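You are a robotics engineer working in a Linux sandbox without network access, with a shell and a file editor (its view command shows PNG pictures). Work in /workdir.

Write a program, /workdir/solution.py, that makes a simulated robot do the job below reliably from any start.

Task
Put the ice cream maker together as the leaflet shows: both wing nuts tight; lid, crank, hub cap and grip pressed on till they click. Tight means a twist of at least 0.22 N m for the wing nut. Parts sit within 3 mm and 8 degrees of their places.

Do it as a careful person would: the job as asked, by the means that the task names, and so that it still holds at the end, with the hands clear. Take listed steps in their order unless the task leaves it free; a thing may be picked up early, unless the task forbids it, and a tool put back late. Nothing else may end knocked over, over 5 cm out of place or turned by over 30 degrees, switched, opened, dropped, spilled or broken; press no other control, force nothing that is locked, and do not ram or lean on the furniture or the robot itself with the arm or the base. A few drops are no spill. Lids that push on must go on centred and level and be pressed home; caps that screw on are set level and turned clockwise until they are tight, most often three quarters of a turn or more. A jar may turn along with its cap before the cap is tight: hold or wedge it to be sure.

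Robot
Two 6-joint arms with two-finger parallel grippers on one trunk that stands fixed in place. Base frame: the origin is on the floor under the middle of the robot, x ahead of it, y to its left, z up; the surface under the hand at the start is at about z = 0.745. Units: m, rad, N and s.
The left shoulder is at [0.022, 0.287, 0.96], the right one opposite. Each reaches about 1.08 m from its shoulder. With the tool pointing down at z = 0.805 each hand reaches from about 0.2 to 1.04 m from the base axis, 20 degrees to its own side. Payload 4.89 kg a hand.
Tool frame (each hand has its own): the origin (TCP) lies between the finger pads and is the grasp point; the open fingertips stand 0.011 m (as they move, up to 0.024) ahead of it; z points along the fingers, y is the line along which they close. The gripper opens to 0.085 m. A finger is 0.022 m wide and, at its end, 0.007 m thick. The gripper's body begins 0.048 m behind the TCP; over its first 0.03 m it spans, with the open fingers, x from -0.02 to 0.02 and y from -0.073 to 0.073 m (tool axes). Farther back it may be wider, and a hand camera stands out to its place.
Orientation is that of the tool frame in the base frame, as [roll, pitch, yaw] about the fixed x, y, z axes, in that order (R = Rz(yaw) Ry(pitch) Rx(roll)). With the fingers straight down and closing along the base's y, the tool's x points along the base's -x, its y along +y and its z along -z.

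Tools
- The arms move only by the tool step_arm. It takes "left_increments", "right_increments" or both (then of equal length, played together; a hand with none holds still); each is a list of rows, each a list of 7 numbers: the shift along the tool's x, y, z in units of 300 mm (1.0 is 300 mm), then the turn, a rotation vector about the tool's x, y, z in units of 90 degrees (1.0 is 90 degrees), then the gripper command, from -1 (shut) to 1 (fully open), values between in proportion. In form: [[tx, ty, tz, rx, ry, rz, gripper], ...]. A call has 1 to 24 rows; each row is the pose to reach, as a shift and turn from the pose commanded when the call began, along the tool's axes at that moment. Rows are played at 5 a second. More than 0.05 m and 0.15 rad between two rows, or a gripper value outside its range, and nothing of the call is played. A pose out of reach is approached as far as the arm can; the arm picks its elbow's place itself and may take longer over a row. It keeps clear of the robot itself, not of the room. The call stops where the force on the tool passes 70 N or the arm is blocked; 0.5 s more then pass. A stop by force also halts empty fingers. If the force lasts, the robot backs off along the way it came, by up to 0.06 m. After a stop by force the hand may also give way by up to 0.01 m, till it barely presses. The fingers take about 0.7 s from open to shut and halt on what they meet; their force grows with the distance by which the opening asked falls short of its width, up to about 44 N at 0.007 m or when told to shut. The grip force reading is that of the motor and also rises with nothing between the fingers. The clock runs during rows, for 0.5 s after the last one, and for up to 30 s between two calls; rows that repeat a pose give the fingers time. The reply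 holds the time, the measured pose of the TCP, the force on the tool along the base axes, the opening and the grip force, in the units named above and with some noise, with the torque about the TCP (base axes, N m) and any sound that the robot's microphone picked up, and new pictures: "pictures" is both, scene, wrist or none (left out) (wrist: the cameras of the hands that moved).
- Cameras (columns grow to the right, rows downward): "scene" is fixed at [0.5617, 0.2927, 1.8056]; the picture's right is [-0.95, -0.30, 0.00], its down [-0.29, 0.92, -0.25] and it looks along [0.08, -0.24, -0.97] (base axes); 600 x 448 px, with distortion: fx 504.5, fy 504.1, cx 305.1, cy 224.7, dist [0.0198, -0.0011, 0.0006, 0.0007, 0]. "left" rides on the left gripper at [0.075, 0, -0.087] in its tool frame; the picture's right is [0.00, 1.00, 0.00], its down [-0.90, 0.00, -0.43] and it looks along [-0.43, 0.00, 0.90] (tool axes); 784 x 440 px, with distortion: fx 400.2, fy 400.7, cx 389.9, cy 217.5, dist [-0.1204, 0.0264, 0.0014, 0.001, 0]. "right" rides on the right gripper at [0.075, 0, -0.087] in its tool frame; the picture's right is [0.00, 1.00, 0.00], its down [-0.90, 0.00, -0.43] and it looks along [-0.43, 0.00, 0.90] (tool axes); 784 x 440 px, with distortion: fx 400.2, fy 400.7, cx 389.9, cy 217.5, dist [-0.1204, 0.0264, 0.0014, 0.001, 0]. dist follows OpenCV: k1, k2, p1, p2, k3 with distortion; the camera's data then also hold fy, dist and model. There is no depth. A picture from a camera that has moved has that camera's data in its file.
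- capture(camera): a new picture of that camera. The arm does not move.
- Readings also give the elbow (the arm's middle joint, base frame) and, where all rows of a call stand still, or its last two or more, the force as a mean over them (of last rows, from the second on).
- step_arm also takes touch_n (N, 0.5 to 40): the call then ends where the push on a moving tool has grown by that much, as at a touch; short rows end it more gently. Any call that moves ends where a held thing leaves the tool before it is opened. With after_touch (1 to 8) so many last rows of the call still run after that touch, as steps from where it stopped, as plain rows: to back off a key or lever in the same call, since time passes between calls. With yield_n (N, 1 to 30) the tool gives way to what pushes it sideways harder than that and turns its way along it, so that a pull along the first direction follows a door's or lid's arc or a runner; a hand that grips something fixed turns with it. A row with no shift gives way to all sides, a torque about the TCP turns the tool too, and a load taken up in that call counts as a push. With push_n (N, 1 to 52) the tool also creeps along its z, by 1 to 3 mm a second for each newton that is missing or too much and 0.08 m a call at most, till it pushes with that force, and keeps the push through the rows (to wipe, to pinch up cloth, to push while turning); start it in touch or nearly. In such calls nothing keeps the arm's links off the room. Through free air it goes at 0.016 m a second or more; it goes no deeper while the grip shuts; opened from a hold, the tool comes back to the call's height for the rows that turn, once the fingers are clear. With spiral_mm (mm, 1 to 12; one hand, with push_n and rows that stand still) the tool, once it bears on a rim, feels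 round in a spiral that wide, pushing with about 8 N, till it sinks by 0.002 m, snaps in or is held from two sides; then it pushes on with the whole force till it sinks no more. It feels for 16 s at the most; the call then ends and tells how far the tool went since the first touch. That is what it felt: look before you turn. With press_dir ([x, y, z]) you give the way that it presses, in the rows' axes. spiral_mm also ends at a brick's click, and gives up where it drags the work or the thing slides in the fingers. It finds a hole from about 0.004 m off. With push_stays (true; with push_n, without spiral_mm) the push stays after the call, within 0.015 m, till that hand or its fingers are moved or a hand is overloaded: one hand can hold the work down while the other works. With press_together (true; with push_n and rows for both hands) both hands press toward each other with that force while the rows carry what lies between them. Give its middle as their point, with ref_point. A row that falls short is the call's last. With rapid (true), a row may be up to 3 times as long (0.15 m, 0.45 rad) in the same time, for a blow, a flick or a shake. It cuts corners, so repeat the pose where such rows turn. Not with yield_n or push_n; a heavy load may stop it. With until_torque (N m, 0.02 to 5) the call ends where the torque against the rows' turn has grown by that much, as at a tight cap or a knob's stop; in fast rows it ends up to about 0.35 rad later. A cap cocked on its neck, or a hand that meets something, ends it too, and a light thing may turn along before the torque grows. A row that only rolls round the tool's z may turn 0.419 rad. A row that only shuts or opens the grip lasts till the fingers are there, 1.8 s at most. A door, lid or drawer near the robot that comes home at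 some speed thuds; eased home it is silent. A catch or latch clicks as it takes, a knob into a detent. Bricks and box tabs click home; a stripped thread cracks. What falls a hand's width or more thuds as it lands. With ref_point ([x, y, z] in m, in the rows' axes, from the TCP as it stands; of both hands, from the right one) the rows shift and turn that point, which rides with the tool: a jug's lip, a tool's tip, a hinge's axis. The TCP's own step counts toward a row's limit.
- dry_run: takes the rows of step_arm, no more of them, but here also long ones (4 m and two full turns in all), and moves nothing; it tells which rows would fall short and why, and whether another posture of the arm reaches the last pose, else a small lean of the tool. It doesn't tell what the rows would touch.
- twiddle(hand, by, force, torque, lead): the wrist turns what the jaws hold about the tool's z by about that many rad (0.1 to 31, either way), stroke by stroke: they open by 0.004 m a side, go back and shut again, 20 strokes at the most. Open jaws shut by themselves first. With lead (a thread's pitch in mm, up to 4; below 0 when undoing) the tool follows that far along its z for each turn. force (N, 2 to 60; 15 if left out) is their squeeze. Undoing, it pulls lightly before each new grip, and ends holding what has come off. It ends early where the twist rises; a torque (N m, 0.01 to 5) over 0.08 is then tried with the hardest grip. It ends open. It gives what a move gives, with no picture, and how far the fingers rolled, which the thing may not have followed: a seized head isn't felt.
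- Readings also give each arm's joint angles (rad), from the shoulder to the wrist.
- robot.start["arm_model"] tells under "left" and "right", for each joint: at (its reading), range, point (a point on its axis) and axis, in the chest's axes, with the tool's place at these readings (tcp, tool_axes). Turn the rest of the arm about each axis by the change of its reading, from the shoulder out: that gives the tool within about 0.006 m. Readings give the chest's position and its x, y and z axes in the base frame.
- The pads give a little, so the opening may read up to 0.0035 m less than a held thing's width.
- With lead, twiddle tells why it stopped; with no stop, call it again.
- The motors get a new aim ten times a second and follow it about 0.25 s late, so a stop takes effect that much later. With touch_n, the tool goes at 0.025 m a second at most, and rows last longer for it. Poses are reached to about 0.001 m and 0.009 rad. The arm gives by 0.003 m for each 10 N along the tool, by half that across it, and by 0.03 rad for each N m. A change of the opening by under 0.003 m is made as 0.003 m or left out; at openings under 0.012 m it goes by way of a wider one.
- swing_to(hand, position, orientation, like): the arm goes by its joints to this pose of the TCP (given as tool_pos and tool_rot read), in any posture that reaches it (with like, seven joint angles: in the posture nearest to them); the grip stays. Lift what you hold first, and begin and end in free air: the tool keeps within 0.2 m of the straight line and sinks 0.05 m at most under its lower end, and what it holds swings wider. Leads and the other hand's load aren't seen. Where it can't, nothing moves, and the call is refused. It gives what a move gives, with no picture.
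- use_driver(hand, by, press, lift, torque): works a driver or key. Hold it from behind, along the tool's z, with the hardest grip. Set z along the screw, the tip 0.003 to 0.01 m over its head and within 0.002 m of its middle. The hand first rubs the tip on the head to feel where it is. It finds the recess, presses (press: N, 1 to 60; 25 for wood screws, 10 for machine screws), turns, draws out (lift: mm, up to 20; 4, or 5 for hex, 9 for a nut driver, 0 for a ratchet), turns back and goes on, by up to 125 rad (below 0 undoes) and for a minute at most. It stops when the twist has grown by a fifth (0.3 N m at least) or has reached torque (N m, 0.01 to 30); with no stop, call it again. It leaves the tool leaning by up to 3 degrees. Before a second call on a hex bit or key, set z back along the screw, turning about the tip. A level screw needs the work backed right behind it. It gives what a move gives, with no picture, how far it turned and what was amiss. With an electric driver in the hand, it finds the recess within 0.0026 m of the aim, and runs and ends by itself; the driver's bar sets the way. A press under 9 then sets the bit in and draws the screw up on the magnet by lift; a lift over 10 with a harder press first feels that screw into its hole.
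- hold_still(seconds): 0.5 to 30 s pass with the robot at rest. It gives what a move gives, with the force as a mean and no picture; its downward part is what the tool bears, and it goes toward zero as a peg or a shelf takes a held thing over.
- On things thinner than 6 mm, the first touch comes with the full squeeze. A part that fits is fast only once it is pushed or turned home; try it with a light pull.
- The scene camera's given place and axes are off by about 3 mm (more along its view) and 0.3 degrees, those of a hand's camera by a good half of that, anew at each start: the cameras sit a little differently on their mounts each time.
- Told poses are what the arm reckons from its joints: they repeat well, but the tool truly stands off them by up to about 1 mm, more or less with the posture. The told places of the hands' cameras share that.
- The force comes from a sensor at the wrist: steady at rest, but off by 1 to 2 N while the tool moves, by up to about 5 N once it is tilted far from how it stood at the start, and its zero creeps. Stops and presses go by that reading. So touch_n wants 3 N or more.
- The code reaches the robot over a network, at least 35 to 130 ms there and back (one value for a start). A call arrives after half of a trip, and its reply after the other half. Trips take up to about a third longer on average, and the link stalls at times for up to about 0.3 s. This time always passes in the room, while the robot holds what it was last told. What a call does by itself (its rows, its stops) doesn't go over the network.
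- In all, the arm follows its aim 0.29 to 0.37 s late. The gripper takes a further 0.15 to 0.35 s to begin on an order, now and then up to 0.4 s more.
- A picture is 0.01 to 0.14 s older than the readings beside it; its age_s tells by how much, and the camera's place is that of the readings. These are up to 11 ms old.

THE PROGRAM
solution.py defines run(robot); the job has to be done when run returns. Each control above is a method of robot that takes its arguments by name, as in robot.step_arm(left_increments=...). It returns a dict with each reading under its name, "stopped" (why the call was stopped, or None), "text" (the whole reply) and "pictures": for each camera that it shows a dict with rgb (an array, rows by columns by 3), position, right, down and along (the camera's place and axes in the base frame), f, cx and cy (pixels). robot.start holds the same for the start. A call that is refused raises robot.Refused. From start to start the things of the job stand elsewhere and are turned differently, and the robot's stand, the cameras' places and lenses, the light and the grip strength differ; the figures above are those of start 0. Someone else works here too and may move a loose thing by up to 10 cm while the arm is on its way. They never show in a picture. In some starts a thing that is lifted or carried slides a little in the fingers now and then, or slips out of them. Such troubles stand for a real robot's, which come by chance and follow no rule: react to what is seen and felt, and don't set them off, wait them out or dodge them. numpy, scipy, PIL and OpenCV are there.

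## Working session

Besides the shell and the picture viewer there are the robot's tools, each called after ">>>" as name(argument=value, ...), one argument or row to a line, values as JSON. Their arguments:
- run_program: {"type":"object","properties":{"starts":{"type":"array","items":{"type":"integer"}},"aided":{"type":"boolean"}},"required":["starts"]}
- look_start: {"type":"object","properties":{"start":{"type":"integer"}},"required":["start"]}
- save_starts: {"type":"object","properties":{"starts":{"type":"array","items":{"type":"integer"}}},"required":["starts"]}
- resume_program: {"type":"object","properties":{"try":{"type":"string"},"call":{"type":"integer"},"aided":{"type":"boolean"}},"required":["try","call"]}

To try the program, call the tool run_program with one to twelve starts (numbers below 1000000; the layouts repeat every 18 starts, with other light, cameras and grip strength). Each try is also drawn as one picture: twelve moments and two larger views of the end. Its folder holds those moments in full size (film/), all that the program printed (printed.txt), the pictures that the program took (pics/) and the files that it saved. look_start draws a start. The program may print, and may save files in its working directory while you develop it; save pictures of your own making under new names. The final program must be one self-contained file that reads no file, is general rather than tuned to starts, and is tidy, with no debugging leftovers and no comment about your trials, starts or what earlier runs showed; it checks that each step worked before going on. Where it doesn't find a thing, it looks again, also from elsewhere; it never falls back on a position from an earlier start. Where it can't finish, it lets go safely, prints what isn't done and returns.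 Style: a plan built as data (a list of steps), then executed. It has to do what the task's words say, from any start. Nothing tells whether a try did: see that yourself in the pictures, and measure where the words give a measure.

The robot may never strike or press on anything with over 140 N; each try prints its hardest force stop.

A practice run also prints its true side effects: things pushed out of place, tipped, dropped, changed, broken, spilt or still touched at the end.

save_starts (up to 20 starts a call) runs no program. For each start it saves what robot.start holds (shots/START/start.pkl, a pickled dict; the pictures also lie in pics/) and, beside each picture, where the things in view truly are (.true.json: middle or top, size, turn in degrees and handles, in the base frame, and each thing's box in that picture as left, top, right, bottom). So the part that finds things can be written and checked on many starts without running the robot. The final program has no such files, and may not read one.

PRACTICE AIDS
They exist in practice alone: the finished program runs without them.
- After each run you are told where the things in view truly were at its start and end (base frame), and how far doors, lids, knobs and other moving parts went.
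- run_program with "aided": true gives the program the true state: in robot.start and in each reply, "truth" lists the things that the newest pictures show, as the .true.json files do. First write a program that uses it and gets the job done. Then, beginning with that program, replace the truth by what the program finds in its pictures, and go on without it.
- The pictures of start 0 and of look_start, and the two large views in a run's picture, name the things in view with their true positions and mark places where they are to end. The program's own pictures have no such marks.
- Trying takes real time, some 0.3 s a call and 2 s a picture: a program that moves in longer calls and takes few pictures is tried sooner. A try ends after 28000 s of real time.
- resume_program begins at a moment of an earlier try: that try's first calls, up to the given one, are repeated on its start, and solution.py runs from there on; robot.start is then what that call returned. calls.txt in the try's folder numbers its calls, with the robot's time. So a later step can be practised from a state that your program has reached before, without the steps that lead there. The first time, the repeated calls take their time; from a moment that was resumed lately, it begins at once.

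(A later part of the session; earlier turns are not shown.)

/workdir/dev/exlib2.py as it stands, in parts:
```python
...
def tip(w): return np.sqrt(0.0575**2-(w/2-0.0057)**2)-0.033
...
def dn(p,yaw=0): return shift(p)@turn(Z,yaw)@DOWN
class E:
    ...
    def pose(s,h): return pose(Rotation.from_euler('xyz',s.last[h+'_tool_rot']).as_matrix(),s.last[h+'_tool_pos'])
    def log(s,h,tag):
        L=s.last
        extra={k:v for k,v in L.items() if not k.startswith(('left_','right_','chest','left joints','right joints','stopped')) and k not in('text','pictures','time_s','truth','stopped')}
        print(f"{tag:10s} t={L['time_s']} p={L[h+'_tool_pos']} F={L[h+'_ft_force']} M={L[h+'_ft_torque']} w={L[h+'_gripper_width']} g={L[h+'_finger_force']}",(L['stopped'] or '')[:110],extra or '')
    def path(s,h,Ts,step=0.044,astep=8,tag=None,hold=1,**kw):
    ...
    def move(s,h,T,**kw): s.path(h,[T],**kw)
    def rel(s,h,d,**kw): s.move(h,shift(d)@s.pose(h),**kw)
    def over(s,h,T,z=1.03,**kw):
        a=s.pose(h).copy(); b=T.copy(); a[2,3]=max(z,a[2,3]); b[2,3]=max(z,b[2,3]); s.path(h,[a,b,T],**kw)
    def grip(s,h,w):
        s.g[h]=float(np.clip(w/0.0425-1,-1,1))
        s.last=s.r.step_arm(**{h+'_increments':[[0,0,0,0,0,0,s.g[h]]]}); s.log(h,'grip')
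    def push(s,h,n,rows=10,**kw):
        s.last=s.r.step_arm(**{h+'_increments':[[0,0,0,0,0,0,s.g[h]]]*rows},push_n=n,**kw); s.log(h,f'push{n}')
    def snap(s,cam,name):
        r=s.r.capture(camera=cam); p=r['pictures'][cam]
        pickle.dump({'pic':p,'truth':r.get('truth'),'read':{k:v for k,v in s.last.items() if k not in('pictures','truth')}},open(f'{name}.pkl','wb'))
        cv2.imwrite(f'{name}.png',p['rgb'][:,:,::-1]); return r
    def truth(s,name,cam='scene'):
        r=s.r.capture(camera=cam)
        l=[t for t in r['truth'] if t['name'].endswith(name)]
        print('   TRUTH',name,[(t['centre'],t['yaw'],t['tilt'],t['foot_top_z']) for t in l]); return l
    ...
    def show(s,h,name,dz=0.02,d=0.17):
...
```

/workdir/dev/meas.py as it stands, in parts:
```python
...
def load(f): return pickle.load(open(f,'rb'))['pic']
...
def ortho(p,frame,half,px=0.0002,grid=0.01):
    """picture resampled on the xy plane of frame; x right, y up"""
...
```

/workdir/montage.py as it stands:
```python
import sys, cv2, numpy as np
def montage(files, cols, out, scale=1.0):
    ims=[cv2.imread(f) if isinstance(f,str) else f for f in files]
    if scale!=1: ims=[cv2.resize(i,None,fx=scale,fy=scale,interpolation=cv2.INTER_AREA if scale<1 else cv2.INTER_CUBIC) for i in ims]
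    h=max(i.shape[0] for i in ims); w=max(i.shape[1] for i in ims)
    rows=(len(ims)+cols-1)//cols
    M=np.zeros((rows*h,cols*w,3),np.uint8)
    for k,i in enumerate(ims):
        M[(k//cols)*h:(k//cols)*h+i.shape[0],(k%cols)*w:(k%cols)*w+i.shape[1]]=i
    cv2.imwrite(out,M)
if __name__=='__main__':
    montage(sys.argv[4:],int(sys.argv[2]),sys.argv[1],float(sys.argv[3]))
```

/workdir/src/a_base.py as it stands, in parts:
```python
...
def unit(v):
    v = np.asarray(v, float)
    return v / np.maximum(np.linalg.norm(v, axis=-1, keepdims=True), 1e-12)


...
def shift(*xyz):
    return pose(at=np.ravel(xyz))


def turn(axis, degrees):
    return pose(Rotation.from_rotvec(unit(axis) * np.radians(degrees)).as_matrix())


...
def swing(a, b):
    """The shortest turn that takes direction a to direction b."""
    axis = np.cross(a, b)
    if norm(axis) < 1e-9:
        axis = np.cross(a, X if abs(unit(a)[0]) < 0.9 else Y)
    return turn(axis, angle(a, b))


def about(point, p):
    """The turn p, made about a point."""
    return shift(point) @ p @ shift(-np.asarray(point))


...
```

>>> resume_program(
  try="runs/008_start5",
  call=67,
  aided=true,
)

```text
start 5: the program ran to its end; ended at 287 s after 70 calls; force stops 0; side effects: ic tub is still touched; picture: runs/009_start5/film.png
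truly, at the start (base frame, m): ice cream maker tub middle [0.697, 0.095, 0.826], turned 170.0 degrees; cream can middle [0.784, 0.5, 0.807], turned -4.0 degrees; dasher middle [0.789, 0.321, 0.841], turned 44.0 degrees; freezer bridge middle [0.82, -0.19, 0.769], turned -90.0 degrees; shaft bushing middle [0.664, 0.354, 0.765], turned -113.0 degrees; cream can lid middle [0.628, 0.529, 0.767], turned 21.0 degrees; wing nut middle [0.701, -0.138, 0.765], turned 170.0 degrees; wing nut middle [0.776, -0.061, 0.765], turned -85.0 degrees; freezer crank middle [0.64, -0.138, 0.777], turned -90.0 degrees; hub cap middle [0.59, -0.284, 0.764], turned -2.0 degrees; crank grip middle [0.77, -0.383, 0.758], turned 136.0 degrees; second ice cream maker parts board middle [0.72, -0.19, 0.759], turned -90.0 degrees; first ice cream maker parts board middle [0.696, 0.411, 0.756], turned -90.0 degrees
truly, at the end (base frame, m): ice cream maker tub middle [0.696, 0.096, 0.826], turned 170.0 degrees; cream can middle [0.696, 0.095, 0.813], turned -4.0 degrees; dasher middle [0.697, 0.095, 0.851], turned -3.0 degrees; freezer bridge middle [0.696, 0.096, 0.891], turned 170.0 degrees; shaft bushing middle [0.697, 0.095, 0.895], turned 149.0 degrees; cream can lid middle [0.696, 0.095, 0.87], turned 22.0 degrees; wing nut middle [0.701, -0.138, 0.765], turned -177.0 degrees; wing nut middle [0.776, -0.061, 0.765], turned -85.0 degrees; freezer crank middle [0.64, -0.138, 0.777], turned -90.0 degrees; crank grip middle [0.77, -0.383, 0.758], turned 136.0 degrees; first ice cream maker parts board middle [0.696, 0.411, 0.756], turned -90.0 degrees; second ice cream maker parts board middle [0.72, -0.19, 0.759], turned -90.0 degrees
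6, -0.5, 0.9] M=[0.02, -0.05, 0.02] w=0.0295 g=48.4  
lift       t=202.5 p=[0.6641, 0.354, 0.8404] F=[-0.4, -0.1, -0.8] M=[0.01, -0.05, -0.01] w=0.0295 g=48.6  
over       t=229.4 p=[0.6969, 0.0958, 0.9842] F=[-0.5, -0.2, -0.2] M=[0.01, -0.06, 0.02] w=0.0295 g=48.8  
bush down  t=232.7 p=[0.697, 0.0957, 0.9327] F=[-0.6, -1.2, 1.9] M=[0.18, -0.02, 0.02] w=0.0295 g=48.9 stopped in row 13 (left hand): the force on the tool changed by as much as was asked; the commanded pose now l 
push10     t=241.7 p=[0.6956, 0.0952, 0.9205] F=[0.2, -0.1, 1.4] M=[-0.01, 0.02, 0.02] w=0.0295 g=48.8 stopped in row 5 (left hand): it sank and bears again, or is held from two sides; the commanded pose is now th {'the left tool went since the first touch': [-0.0012, -0.0005, -0.012]}
time_s: 241.7
left_tool_pos: [0.6956, 0.0952, 0.9205]
left_tool_rot: [3.14, 0.0, 2.97]
left_ft_force: [0.2, -0.1, 1.4]
left_mean force: [-1.03, -0.12, 7.22]
left_ft_torque: [-0.01, 0.02, 0.02]
left_gripper_width: 0.0295
left_finger_force: 48.8
left_joint angles: [0.284, 0.597, 0.0, 1.363, 1.96, 1.571, 0.113]
left_elbow: [0.287, 0.3462, 1.312]
right_tool_pos: [0.4994, -0.4998, 1.0811]
right_tool_rot: [-3.137, -0.001, -3.141]
right_ft_force: [-0.5, 0.5, 0.4]
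right_mean force: [-0.45, 0.44, 0.46]
right_ft_torque: [-0.09, -0.06, 0.0]
right_gripper_width: 0.0508
right_finger_force: 0.1
right_joint 
grip       t=243.0 p=[0.6956, 0.0952, 0.9205] F=[-0.1, -0.3, 0.2] M=[0.04, 0.0, 0.02] w=0.0456 g=0.0  
   TRUTH bushing [([0.697, 0.095, 0.895], 149.0, 0, [0.885, 0.906])]
grip       t=249.5 p=[0.4994, -0.4998, 1.081] F=[-0.3, 0.3, 0.5] M=[-0.05, -0.03, -0.01] w=0.0348 g=0.1  
at nut     t=253.9 p=[0.7011, -0.1378, 0.7824] F=[-0.2, 0.4, 0.9] M=[-0.06, -0.03, 0.03] w=0.0348 g=0.1  
grip       t=255.3 p=[0.7012, -0.1378, 0.7825] F=[-0.6, 0.3, 1.1] M=[-0.03, -0.09, 0.02] w=0.018 g=49.0  
lift       t=256.4 p=[0.7014, -0.1378, 0.832] F=[-0.6, 0.1, -0.1] M=[-0.02, -0.09, -0.02] w=0.0 g=39.8 stopped in row 3 (right hand): the held thing left the tool; the commanded pose is now the measured one 
over       t=284.7 p=[0.6045, 0.1111, 0.9444] F=[-0.1, 0.7, 0.5] M=[-0.1, 0.0, 0.01] w=0.0 g=40.0  
nut down   t=286.9 p=[0.6045, 0.1113, 0.9318] F=[-0.6, 0.6, 1.1] M=[-0.09, -0.1, 0.02] w=0.0 g=39.3 stopped in row 7 (right hand): the force on the tool changed by as much as was asked; the commanded pose now l 
   TRUTH nut [([0.701, -0.138, 0.765], -177.0, 0, [0.755, 0.775]), ([0.776, -0.061, 0.765], -85.0, 0, [0.755, 0.775])]
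```

```bash
cd /workdir; cat > dev/sheet.py <<'E'
import sys; sys.path.insert(0,'/workdir/dev')
from meas import *
d=sys.argv[1]
ims=[]
for n in sys.argv[2:]:
    try:
        im=cv2.imread(f'{d}/{n}.png')[::-1,::-1][:,170:614].copy(); cv2.putText(im,n,(5,430),0,0.6,(0,255,0),2); ims.append(im)
    except Exception as e: print(n,e)
montage(ims,4,'/workdir/v/a.png')
E
d=$(ls -d runs/* | tail -1); echo $d; grep -v -E '^(left_|right_|chest|time_s)' $d/printed.txt; tail -3 $d/calls.txt; python3 dev/sheet.py $d lid_in bridge_over bridge_touch bridge_in bush_own bush_a bush_c bush_over bush_touch bush_in nut_own nut_a nut_b nut_c nut_over nut_touch
```

```text
runs/009_start5
push10     t=134.7 p=[0.6978, 0.0947, 0.9037] F=[-2.4, 0.6, 8.9] M=[0.06, -0.1, 0.02] w=0.0276 g=48.5  
push20     t=137.1 p=[0.698, 0.0943, 0.9034] F=[-4.3, 1.7, 20.8] M=[0.05, 0.04, 0.02] w=0.0276 g=48.9  
push30     t=139.4 p=[0.6984, 0.0944, 0.8958] F=[-2.2, 1.8, 24.3] M=[0.2, 0.07, 0.0] w=0.0276 g=48.8  {'heard': 'snap'}
push45     t=141.8 p=[0.6991, 0.0946, 0.8928] F=[-5.5, 1.5, 44.4] M=[0.18, 0.28, 0.02] w=0.0276 g=48.7  
left joints allow a turn about the tool's z of: [3.316, -2.793]
grip       t=144.4 p=[0.6992, 0.0946, 0.8929] F=[-0.2, -1.0, 0.8] M=[0.13, -0.02, 0.0] w=0.04 g=0.1  
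   TRUTH lid [([0.698, 0.095, 0.87], 22.0, 0, [0.858, 0.882])]
grip       t=151.0 p=[0.5003, -0.5002, 1.0803] F=[-0.4, 0.0, -0.1] M=[-0.01, -0.05, 0.0] w=0.0552 g=0.1  
at bridge  t=155.8 p=[0.8193, -0.1896, 0.7846] F=[-0.2, -0.4, 0.5] M=[0.05, -0.04, 0.01] w=0.0552 g=0.0  
grip       t=157.3 p=[0.8193, -0.1897, 0.7846] F=[-0.4, -0.1, 0.4] M=[-0.05, -0.11, 0.02] w=0.034 g=48.6  
lift       t=158.7 p=[0.8199, -0.1893, 0.8348] F=[-0.5, 0.3, -2.4] M=[-0.04, -0.07, -0.01] w=0.034 g=49.3  
over       t=163.3 p=[0.6966, 0.0947, 0.9698] F=[-0.4, 0.1, -1.6] M=[-0.02, -0.06, 0.01] w=0.034 g=48.9  
bridge dn  t=166.8 p=[0.6973, 0.0947, 0.9113] F=[-0.4, -0.3, -1.1] M=[0.01, -0.13, 0.01] w=0.034 g=49.1 stopped in row 14 (right hand): the force on the tool changed by as much as was asked; the commanded pose now  
push10     t=184.3 p=[0.6965, 0.0934, 0.9108] F=[3.9, 5.2, 6.1] M=[-0.05, -0.13, -0.2] w=0.034 g=48.6  {'the right tool went since the first touch': [-0.0007, -0.0012, -0.0003]}
grip       t=186.6 p=[0.6962, 0.0945, 0.9108] F=[-0.5, 0.2, 0.2] M=[-0.03, -0.08, 0.01] w=0.0508 g=0.1  
   TRUTH bridge [([0.696, 0.095, 0.891], 170.0, 0, [0.885, 0.897])]
grip       t=194.1 p=[0.5996, 0.3997, 1.0509] F=[0.0, -0.7, 0.3] M=[0.1, 0.01, 0.0] w=0.0449 g=0.0  
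at bush    t=198.9 p=[0.6638, 0.3533, 0.7904] F=[-0.6, -0.5, 1.2] M=[0.05, -0.08, 0.01] w=0.0449 g=0.1  
grip       t=201.1 p=[0.6637, 0.3537, 0.7907] F=[-0.6, -0.5, 0.9] M=[0.02, -0.05, 0.02] w=0.0295 g=48.4  
lift       t=202.5 p=[0.6641, 0.354, 0.8404] F=[-0.4, -0.1, -0.8] M=[0.01, -0.05, -0.01] w=0.0295 g=48.6  
over       t=229.4 p=[0.6969, 0.0958, 0.9842] F=[-0.5, -0.2, -0.2] M=[0.01, -0.06, 0.02] w=0.0295 g=48.8  
bush down  t=232.7 p=[0.697, 0.0957, 0.9327] F=[-0.6, -1.2, 1.9] M=[0.18, -0.02, 0.02] w=0.0295 g=48.9 stopped in row 13 (left hand): the force on the tool changed by as much as was asked; the commanded pose now l 
push10     t=241.7 p=[0.6956, 0.0952, 0.9205] F=[0.2, -0.1, 1.4] M=[-0.01, 0.02, 0.02] w=0.0295 g=48.8 stopped in row 5 (left hand): it sank and bears again, or is held from two sides; the commanded pose is now th {'the left tool went since the first touch': [-0.0012, -0.0005, -0.012]}
grip       t=243.0 p=[0.6956, 0.0952, 0.9205] F=[-0.1, -0.3, 0.2] M=[0.04, 0.0, 0.02] w=0.0456 g=0.0  
   TRUTH bushing [([0.697, 0.095, 0.895], 149.0, 0, [0.885, 0.906])]
grip       t=249.5 p=[0.4994, -0.4998, 1.081] F=[-0.3, 0.3, 0.5] M=[-0.05, -0.03, -0.01] w=0.0348 g=0.1  
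at nut     t=253.9 p=[0.7011, -0.1378, 0.7824] F=[-0.2, 0.4, 0.9] M=[-0.06, -0.03, 0.03] w=0.0348 g=0.1  
grip       t=255.3 p=[0.7012, -0.1378, 0.7825] F=[-0.6, 0.3, 1.1] M=[-0.03, -0.09, 0.02] w=0.018 g=49.0  
lift       t=256.4 p=[0.7014, -0.1378, 0.832] F=[-0.6, 0.1, -0.1] M=[-0.02, -0.09, -0.02] w=0.0 g=39.8 stopped in row 3 (right hand): the held thing left the tool; the commanded pose is now the measured one 
over       t=284.7 p=[0.6045, 0.1111, 0.9444] F=[-0.1, 0.7, 0.5] M=[-0.1, 0.0, 0.01] w=0.0 g=40.0  
nut down   t=286.9 p=[0.6045, 0.1113, 0.9318] F=[-0.6, 0.6, 1.1] M=[-0.09, -0.1, 0.02] w=0.0 g=39.3 stopped in row 7 (right hand): the force on the tool changed by as much as was asked; the commanded pose now l 
   TRUTH nut [([0.701, -0.138, 0.765], -177.0, 0, [0.755, 0.775]), ([0.776, -0.061, 0.765], -85.0, 0, [0.755, 0.775])]
135 286.9 s step_arm
136 287.0 s capture
137 287.1 s capture
```

View /workdir/v/a.png

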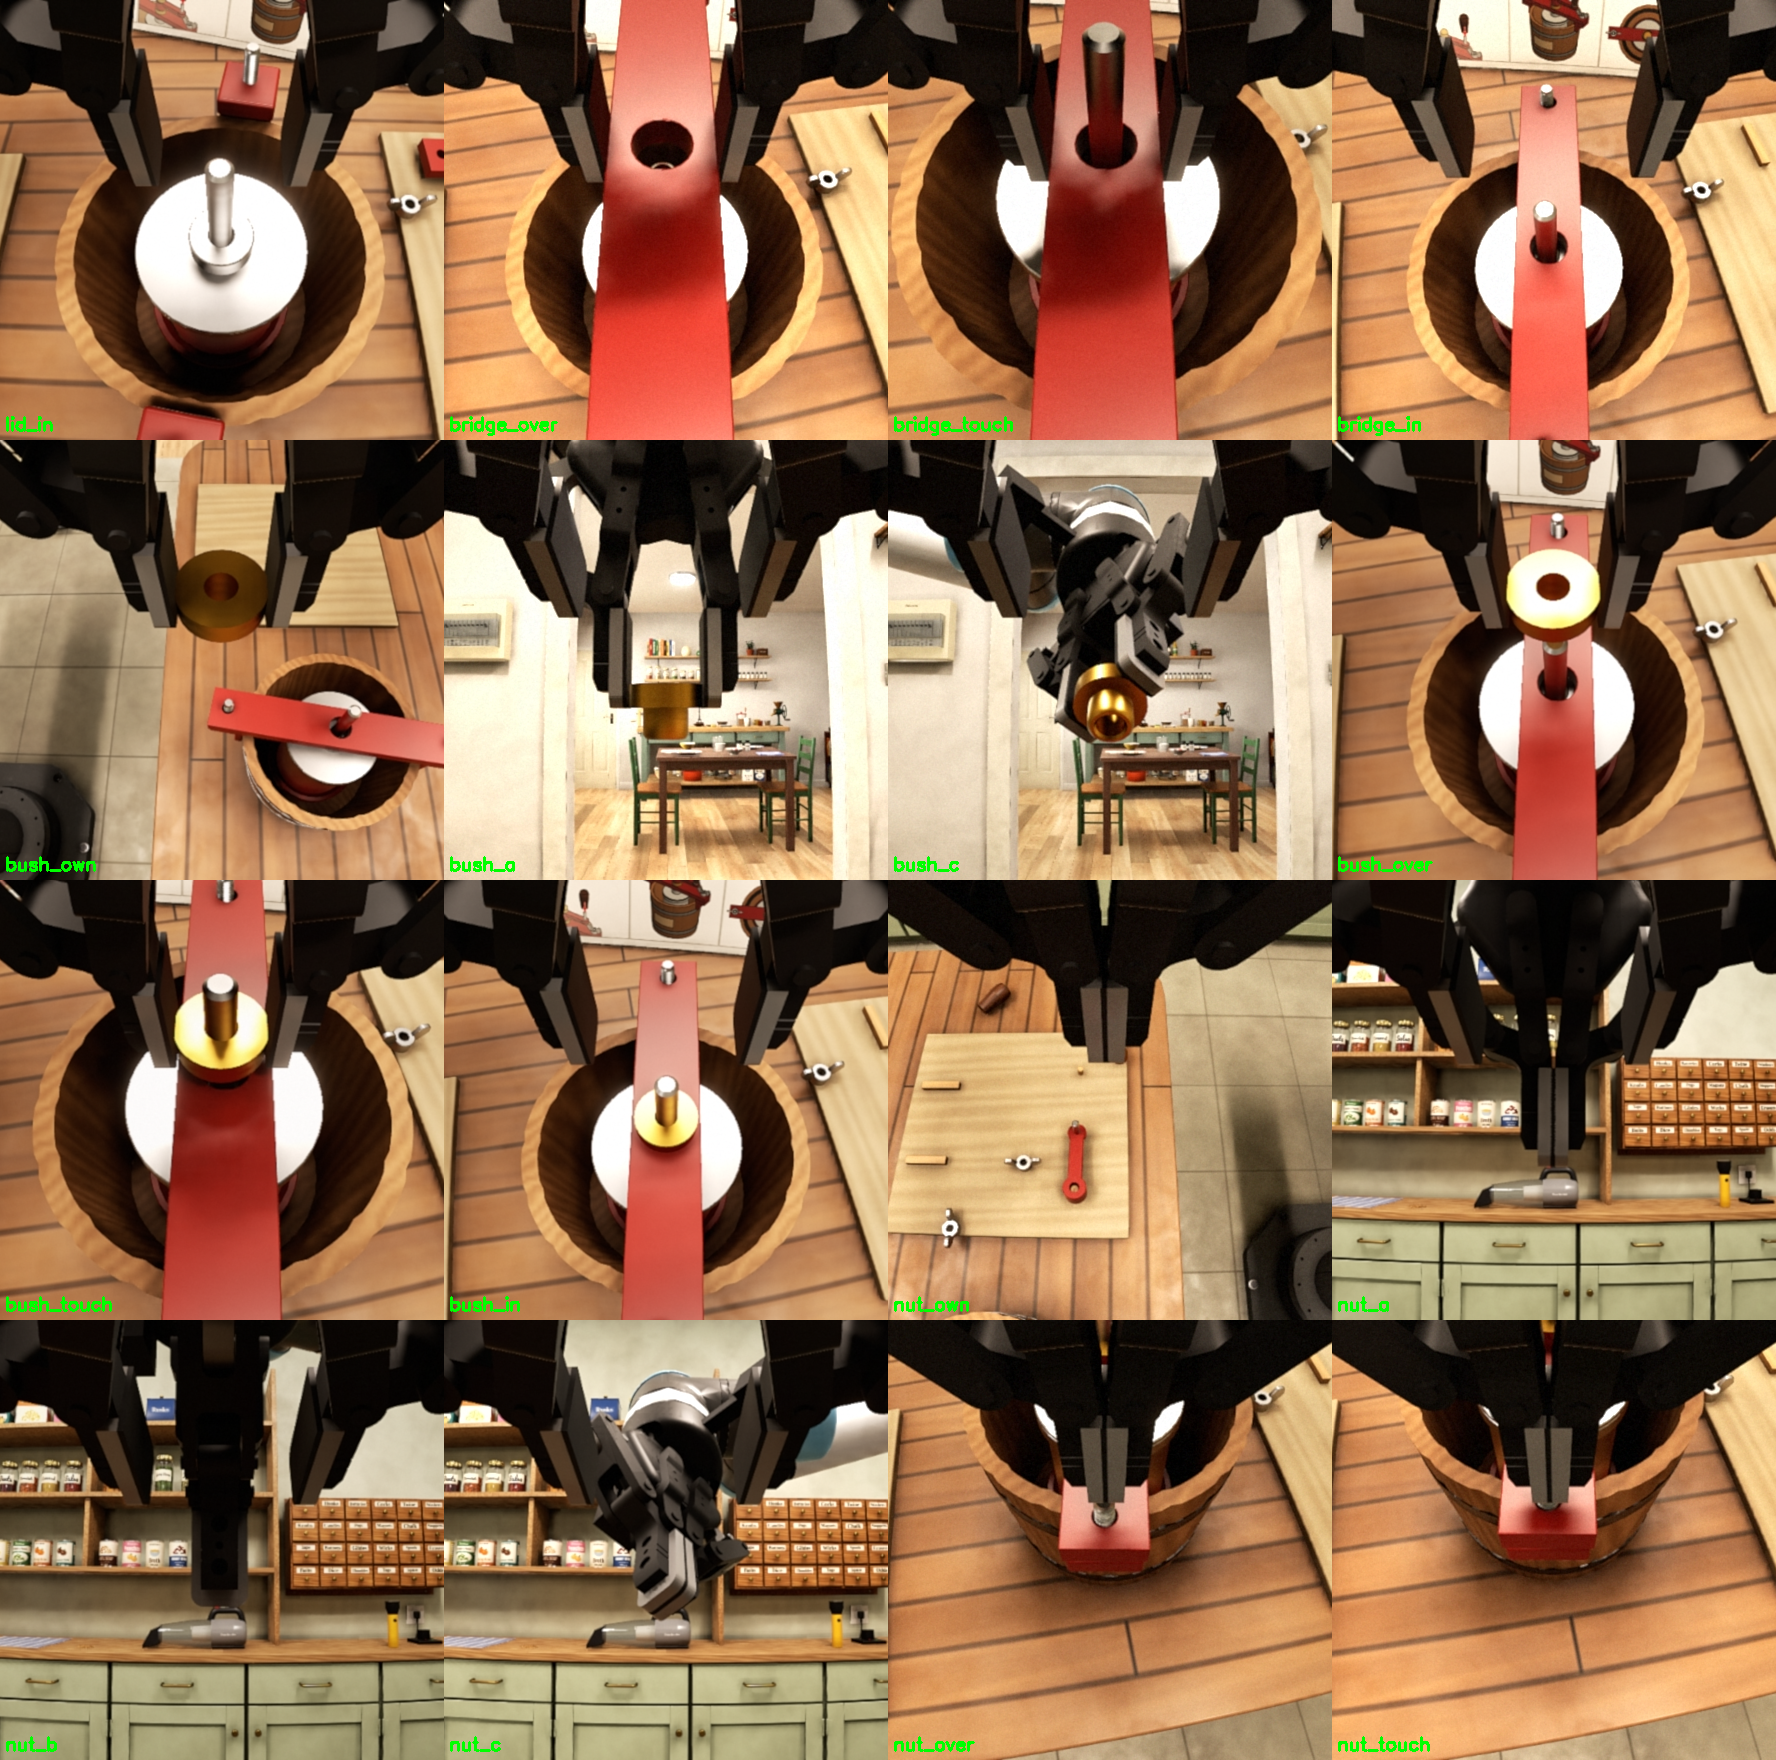

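```bash
cd /workdir; python3 - <<'E'
import sys; sys.path.insert(0,'dev')
from meas import *
d='runs/009_start5'
ims=[ortho(load(f'{d}/nut_own.pkl'),shift(0.77,-0.383,0.758),0.04,0.0002)]
def side(d,n,h,dz,f,half=0.04,px=0.0001):
    r=pickle.load(open(f'{d}/{n}.pkl','rb')); T=pose(Rotation.from_euler('xyz',r['read'][h+'_tool_rot']).as_matrix(),r['read'][h+'_tool_pos'])
    im=ortho(r['pic'],T@shift(0,0,dz)@f,half,px); return (255*(im/255)**0.7).astype('u1')
FY=pose(np.array([Y,-Z,-X]).T); FX=pose(np.array([X,-Z,Y]).T)
ims.append(side(d,'bush_a','left',0.02,FY,0.025,0.0000625))
d='runs/008_start5'
ims.append(side(d,'lid_a','left',0.03,FY,(0.05,0.025),0.000125))
ims.append(side(d,'dasher_b','left',0.14,FX,0.05,0.000125))
montage(ims,2,'v/a.png')
E
```

```text
(no output)
```

View /workdir/v/a.png

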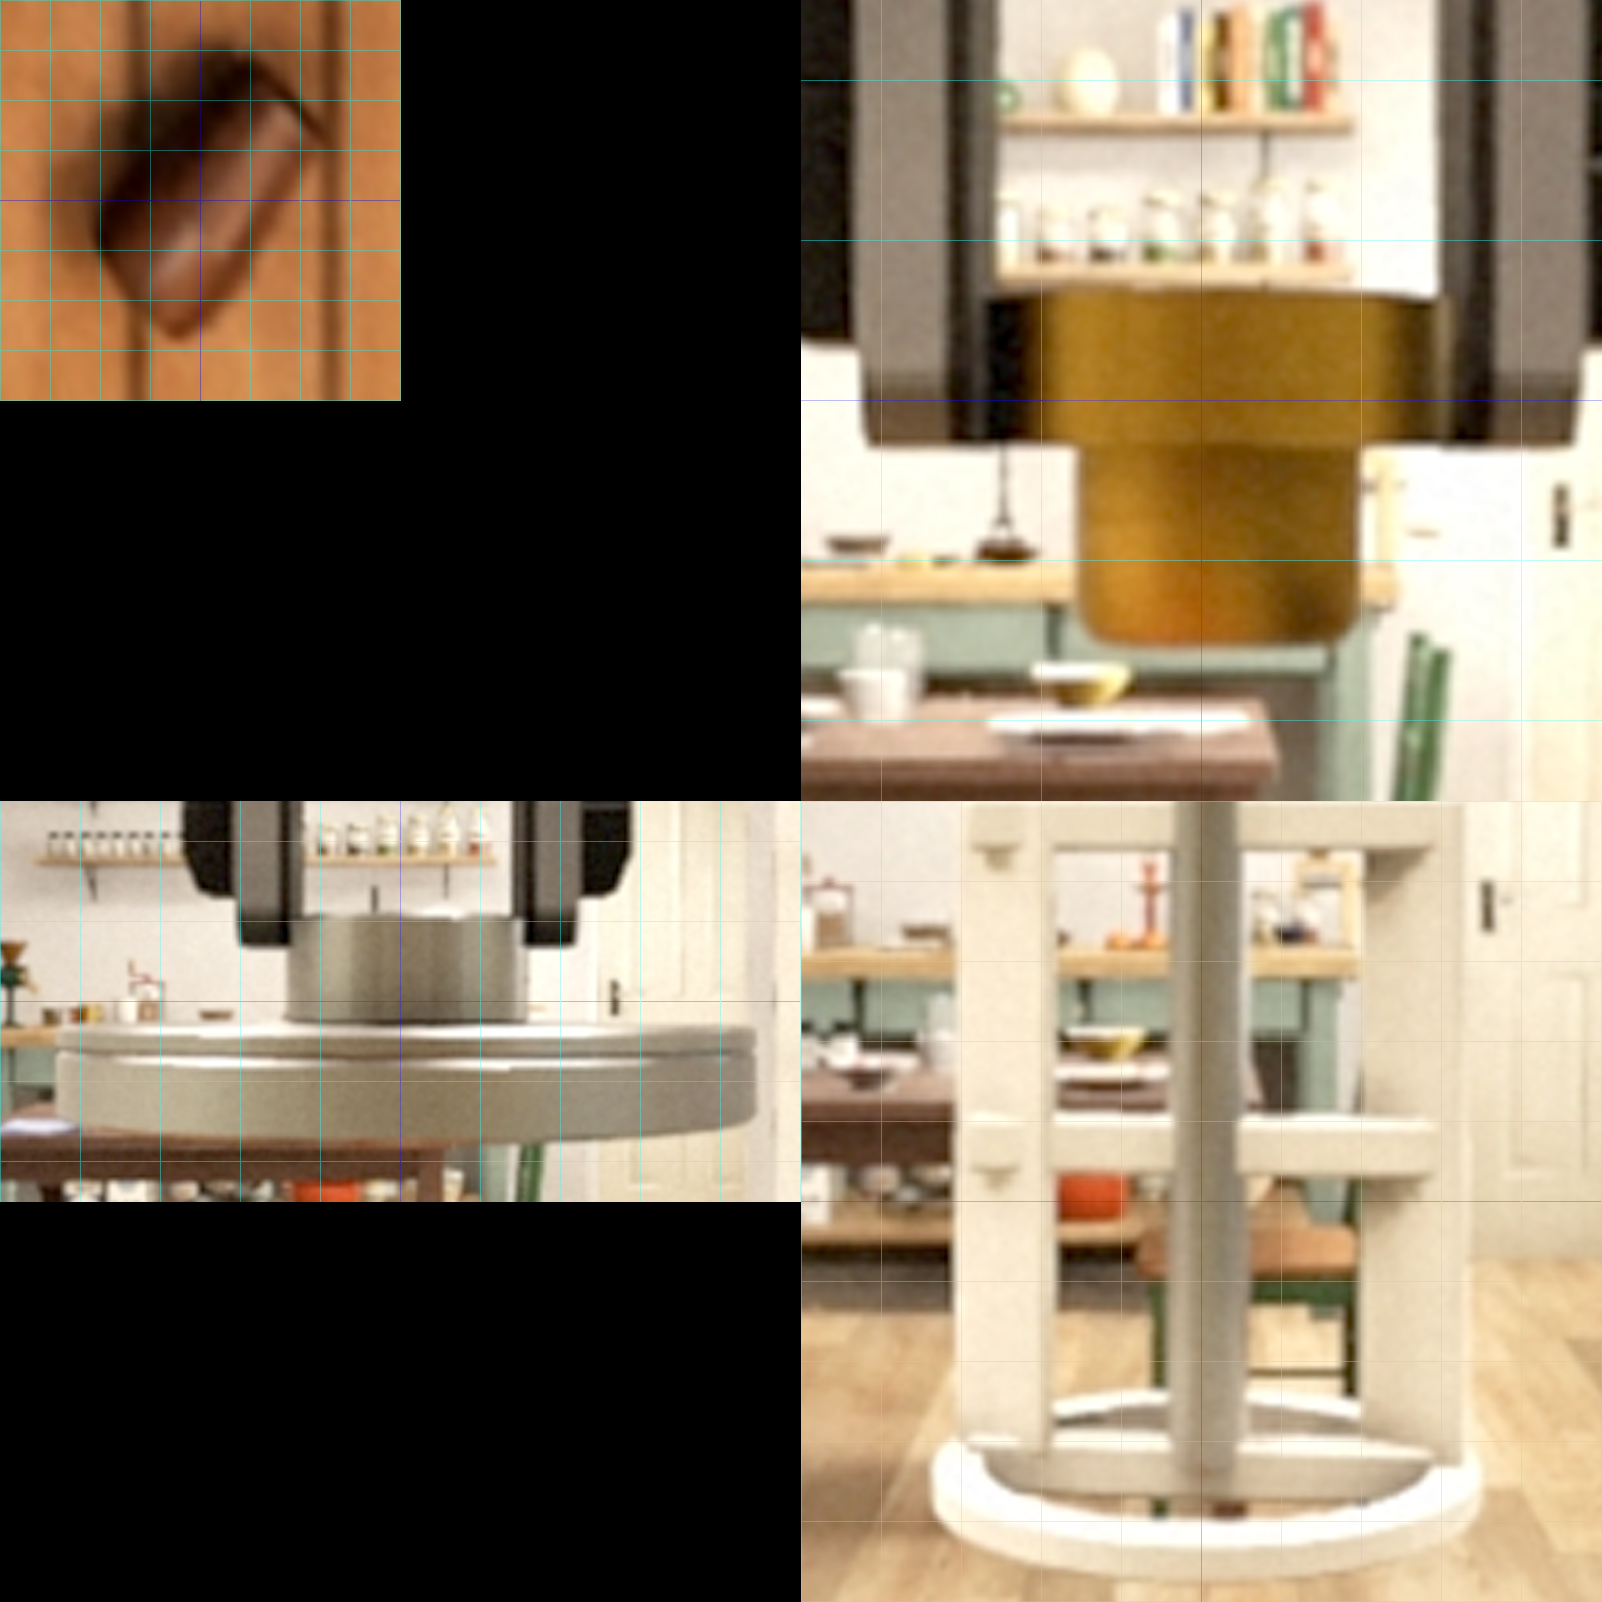

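```bash
cd /workdir && cat > dev/e7.py <<'E'
def run(robot):
    x=E(robot); h='right'
    tub=np.array([0.6965,0.0955,0])
    x.rel(h,[0,0,0.06]); x.grip(h,0.035)
    for k in range(3):
        x.over(h,dn([0.701,-0.138,0.755+0.002+tip(0.018)],3),z=1.0,tag='at nut'); x.grip(h,0)
        x.rel(h,[0,0,0.02],step=0.01,tag='lift')
        if x.last[h+'_gripper_width']>0.01: break
        x.grip(h,0.035)
    x.show(h,'nut',0.02,0.16)
    s=tub+0.094*np.array([np.cos(np.radians(170)),np.sin(np.radians(170)),0])
    x.over(h,dn(s+[0,0,0.95],-10),z=1.05,tag='over'); x.snap(h,'nut_over')
    x.rel(h,[0,0,-0.04],step=0.003,touch_n=4,tag='nut down'); x.snap(h,'nut_touch'); x.truth('nut',h)
    def roll(deg,**kw):
        n=int(np.ceil(abs(deg)/22))
        x.last=robot.step_arm(right_increments=[[0,0,0,0,0,deg*k/n/90,x.g[h]] for k in range(1,n+1)],**kw); x.log(h,f'roll{deg}')
    roll(-150,push_n=4); x.truth('nut',h)
    roll(300,push_n=4,until_torque=0.15); x.truth('nut',h)
    x.grip(h,0.055); x.rel(h,[0,0,0.025]); x.snap(h,'nut_free'); x.truth('nut',h)
    roll(-90); x.rel(h,[0,0,-0.025]); x.grip(h,0)
    x.last=robot.twiddle(hand=h,by=12,force=20,torque=0.3,lead=1.25); x.log(h,'twiddle'); x.snap(h,'nut_tw'); x.truth('nut',h)
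    x.g[h]=x.last[h+'_gripper_width']/0.0425-1
    x.grip(h,0.055)
    x.rel(h,[0,0,0.06]); x.move(h,dn(x.pose(h)[:3,3],0)); x.snap(h,'nut_in')
    # crank
    x.grip(h,0.042)
    x.over(h,dn([0.64,-0.138+0.032,0.755+0.003+tip(0.026)],-90),z=1.0,tag='at crank'); x.grip(h,0)
    x.rel(h,[0,0,0.05],tag='lift'); x.show(h,'crank',0.02,0.17)
    x.over(h,dn(tub+[0,0,0.985],170),z=1.05,tag='over'); x.snap(h,'crank_over')
    x.rel(h,[0,0,-0.07],step=0.004,touch_n=5,tag='crank down'); x.snap(h,'crank_touch'); x.truth('crank',h)
    x.push(h,45,5,spiral_mm=3); x.truth('crank',h)
    x.grip(h,0.042); x.rel(h,[0,0,0.07]); x.snap(h,'crank_in'); x.truth('crank',h)
    # cap
    x.grip(h,0.038)
    x.over(h,dn([0.59,-0.284,0.755+0.002+tip(0.022)],0),z=1.03,tag='at cap'); x.grip(h,0)
    x.rel(h,[0,0,0.02],tag='lift'); x.show(h,'cap',0.02,0.16)
    x.over(h,dn(tub+[0,0,0.985],-10),z=1.05,tag='over'); x.snap(h,'cap_over')
    x.rel(h,[0,0,-0.05],step=0.004,touch_n=5,tag='cap down'); x.snap(h,'cap_touch'); x.truth('cap',h)
    x.push(h,45,5,spiral_mm=3); x.truth('cap',h)
    x.grip(h,0.038); x.rel(h,[0,0,0.07]); x.snap(h,'cap_in'); x.truth('cap',h)
    # grip
    x.grip(h,0.042)
    a=np.array([np.cos(np.radians(226)),np.sin(np.radians(226)),0.06]); c=np.array([0.77,-0.383,0.758])+a*0.012
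    side=np.cross(Z,unit(a*[1,1,0]))
    G=shift(c)@turn(side,35)@dn([0,0,0],46)@shift(0,0,-0.0155)
    print('G',G)
    x.over(h,G@shift(0,0,-0.05),z=1.03); x.move(h,G,step=0.01,touch_n=8,tag='at grip'); x.grip(h,0)
    x.rel(h,[0,0,0.06],tag='lift'); x.snap(h,'grip_tilt')
    U=about(c,swing(a,Z))@G
    x.move(h,shift(0,0,0.06)@U,tag='turned'); x.snap(h,'grip_turned')
    x.rel(h,[0,0,-0.05],step=0.004,touch_n=4,tag='grip down'); x.grip(h,0.045); x.move(h,x.pose(h)@shift(0,0,-0.07)); x.snap(h,'grip_stands')
    t=x.truth('grip',h)[0]
    if t['tilt']<5:
        x.over(h,dn([*t['centre'][:2],0.745+0.024+tip(0.027)],0),z=0.9,tag='at grip'); x.grip(h,0)
        x.rel(h,[0,0,0.02],tag='lift'); x.show(h,'grip',0.03,0.16)
        pin=tub+0.068*np.array([np.cos(np.radians(170)),np.sin(np.radians(170)),0])
        x.over(h,dn(pin+[0,0,1.02],-10),z=1.05,tag='over'); x.snap(h,'grip_over')
        x.rel(h,[0,0,-0.06],step=0.004,touch_n=5,tag='grip down'); x.snap(h,'grip_touch'); x.truth('grip',h)
        x.push(h,45,5,spiral_mm=3); x.truth('grip',h)
        x.grip(h,0.042); x.rel(h,[0,0,0.07]); x.snap(h,'grip_in'); x.truth('grip',h)
E
cat src/a_base.py dev/exlib2.py dev/e7.py > solution.py
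```

```text
(no output)
```

>>> resume_program(
  try="runs/009_start5",
  call=135,
  aided=true,
)

```text
start 5: the program ran to its end; ended at 532 s after 110 calls; force stops 0; side effects: none; picture: runs/010_start5/film.png
truly, at the start (base frame, m): ice cream maker tub middle [0.697, 0.095, 0.826], turned 170.0 degrees; cream can middle [0.784, 0.5, 0.807], turned -4.0 degrees; dasher middle [0.789, 0.321, 0.841], turned 44.0 degrees; freezer bridge middle [0.82, -0.19, 0.769], turned -90.0 degrees; shaft bushing middle [0.664, 0.354, 0.765], turned -113.0 degrees; cream can lid middle [0.628, 0.529, 0.767], turned 21.0 degrees; wing nut middle [0.701, -0.138, 0.765], turned 170.0 degrees; wing nut middle [0.776, -0.061, 0.765], turned -85.0 degrees; freezer crank middle [0.64, -0.138, 0.777], turned -90.0 degrees; hub cap middle [0.59, -0.284, 0.764], turned -2.0 degrees; crank grip middle [0.77, -0.383, 0.758], turned 136.0 degrees; second ice cream maker parts board middle [0.72, -0.19, 0.759], turned -90.0 degrees; first ice cream maker parts board middle [0.696, 0.411, 0.756], turned -90.0 degrees
truly, at the end (base frame, m): ice cream maker tub middle [0.591, 0.206, 0.829], turned -82.0 degrees; cream can middle [0.592, 0.206, 0.816], turned 106.0 degrees; dasher middle [0.593, 0.203, 0.854], turned 110.0 degrees; freezer bridge middle [0.825, -0.189, 0.769], turned -76.0 degrees; shaft bushing middle [0.593, 0.2, 0.895], turned -101.0 degrees; cream can lid middle [0.592, 0.203, 0.873], turned 132.0 degrees; wing nut middle [0.605, 0.107, 0.91], turned -42.0 degrees; wing nut middle [0.776, -0.061, 0.765], turned -85.0 degrees; freezer crank middle [0.644, 0.104, 0.763], turned 173.0 degrees; hub cap middle [0.815, 0.103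, 0.756], turned 89.0 degrees; crank grip middle [0.738, -0.412, 0.758], turned 134.0 degrees; second ice cream maker parts board middle [0.72, -0.19, 0.759], turned -90.0 degrees; first ice cream maker parts board middle [0.696, 0.411, 0.756], turned -90.0 degrees
   TRUTH crank [([0.663, 0.101, 0.909], 170.0, 3, [0.883, 0.934])]
push45     t=449.2 p=[0.696, 0.0957, 0.8348] F=[0.4, 0.7, 0.0] M=[-0.1, 0.04, 0.01] w=0.026 g=48.6  
   TRUTH crank [([0.665, 0.101, 0.833], 170.0, 3, [0.807, 0.859])]
grip       t=450.6 p=[0.696, 0.0957, 0.8349] F=[-0.1, 0.8, 0.5] M=[-0.11, -0.02, 0.01] w=0.0415 g=0.0  
   TRUTH crank [([0.647, 0.103, 0.763], 172.0, 13, [0.73, 0.796])]
grip       t=453.9 p=[0.6958, 0.0958, 0.9048] F=[-0.4, 0.4, 0.3] M=[-0.04, -0.08, -0.02] w=0.0376 g=0.1  
at cap     t=461.8 p=[0.5893, -0.2841, 0.7815] F=[-0.5, 0.3, 1.1] M=[-0.03, -0.09, 0.0] w=0.0376 g=0.1  
grip       t=463.4 p=[0.5894, -0.284, 0.7816] F=[-0.4, 0.3, 1.0] M=[-0.01, -0.11, 0.0] w=0.0221 g=49.0  
lift       t=464.5 p=[0.5896, -0.284, 0.8012] F=[-0.8, -0.1, -1.2] M=[0.0, -0.13, -0.01] w=0.0221 g=49.2  
over       t=493.0 p=[0.697, 0.0949, 0.9847] F=[-0.6, 0.5, 0.2] M=[-0.07, -0.09, 0.01] w=0.0216 g=48.4  
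cap down   t=496.7 p=[0.6973, 0.0951, 0.9344] F=[-0.5, 0.3, 0.4] M=[-0.04, -0.08, 0.01] w=0.0216 g=48.7  
   TRUTH cap [([0.698, 0.095, 0.917], -21.0, 0, [0.908, 0.926])]
push45     t=509.7 p=[0.6978, 0.0952, 0.8545] F=[-0.5, 0.6, 0.2] M=[-0.08, -0.08, 0.01] w=0.0216 g=48.4  
   TRUTH cap [([0.698, 0.095, 0.837], -21.0, 0, [0.828, 0.846])]
grip       t=511.1 p=[0.6978, 0.0952, 0.8545] F=[-0.3, 1.1, 0.3] M=[-0.16, -0.06, 0.02] w=0.0384 g=0.1  
   TRUTH cap [([0.815, 0.103, 0.756], 89.0, 86, [0.741, 0.771])]
grip       t=514.3 p=[0.6972, 0.0948, 0.9245] F=[-0.6, 0.3, 0.0] M=[-0.02, -0.1, 0.0] w=0.0424 g=0.1  
G [[-0.569  -0.7193  0.3984  0.7555]
 [-0.5892  0.6947  0.4126 -0.398 ]
 [-0.5736  0.     -0.8192  0.7714]
 [ 0.      0.      0.      1.    ]]
at grip    t=522.3 p=[0.7557, -0.3987, 0.7714] F=[-1.7, 0.5, -0.2] M=[-0.03, -0.19, -0.11] w=0.0424 g=0.0  
grip       t=523.8 p=[0.7557, -0.3987, 0.7714] F=[-1.8, 0.4, 0.2] M=[-0.02, -0.17, -0.1] w=0.0264 g=48.6  
lift       t=525.2 p=[0.7558, -0.3983, 0.8318] F=[-1.7, 0.3, -0.5] M=[0.01, -0.2, -0.12] w=0.0264 g=48.6  
turned     t=528.5 p=[0.7703, -0.3832, 0.8285] F=[1.8, -0.6, -0.3] M=[0.0, 0.13, -0.17] w=0.0211 g=1.7  
grip down  t=529.0 p=[0.7706, -0.3833, 0.8281] F=[1.7, -0.8, -0.5] M=[0.0, 0.14, -0.16] w=0.0 g=36.0 stopped in row 1 (right hand): the held thing left the tool; the commanded pose is now the measured one 
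grip       t=531.0 p=[0.7708, -0.3834, 0.8274] F=[1.9, -0.4, -0.4] M=[-0.02, 0.15, -0.16] w=0.0451 g=0.2  
   TRUTH grip [([0.738, -0.412, 0.758], 134.0, 87, [0.741, 0.774])]
```

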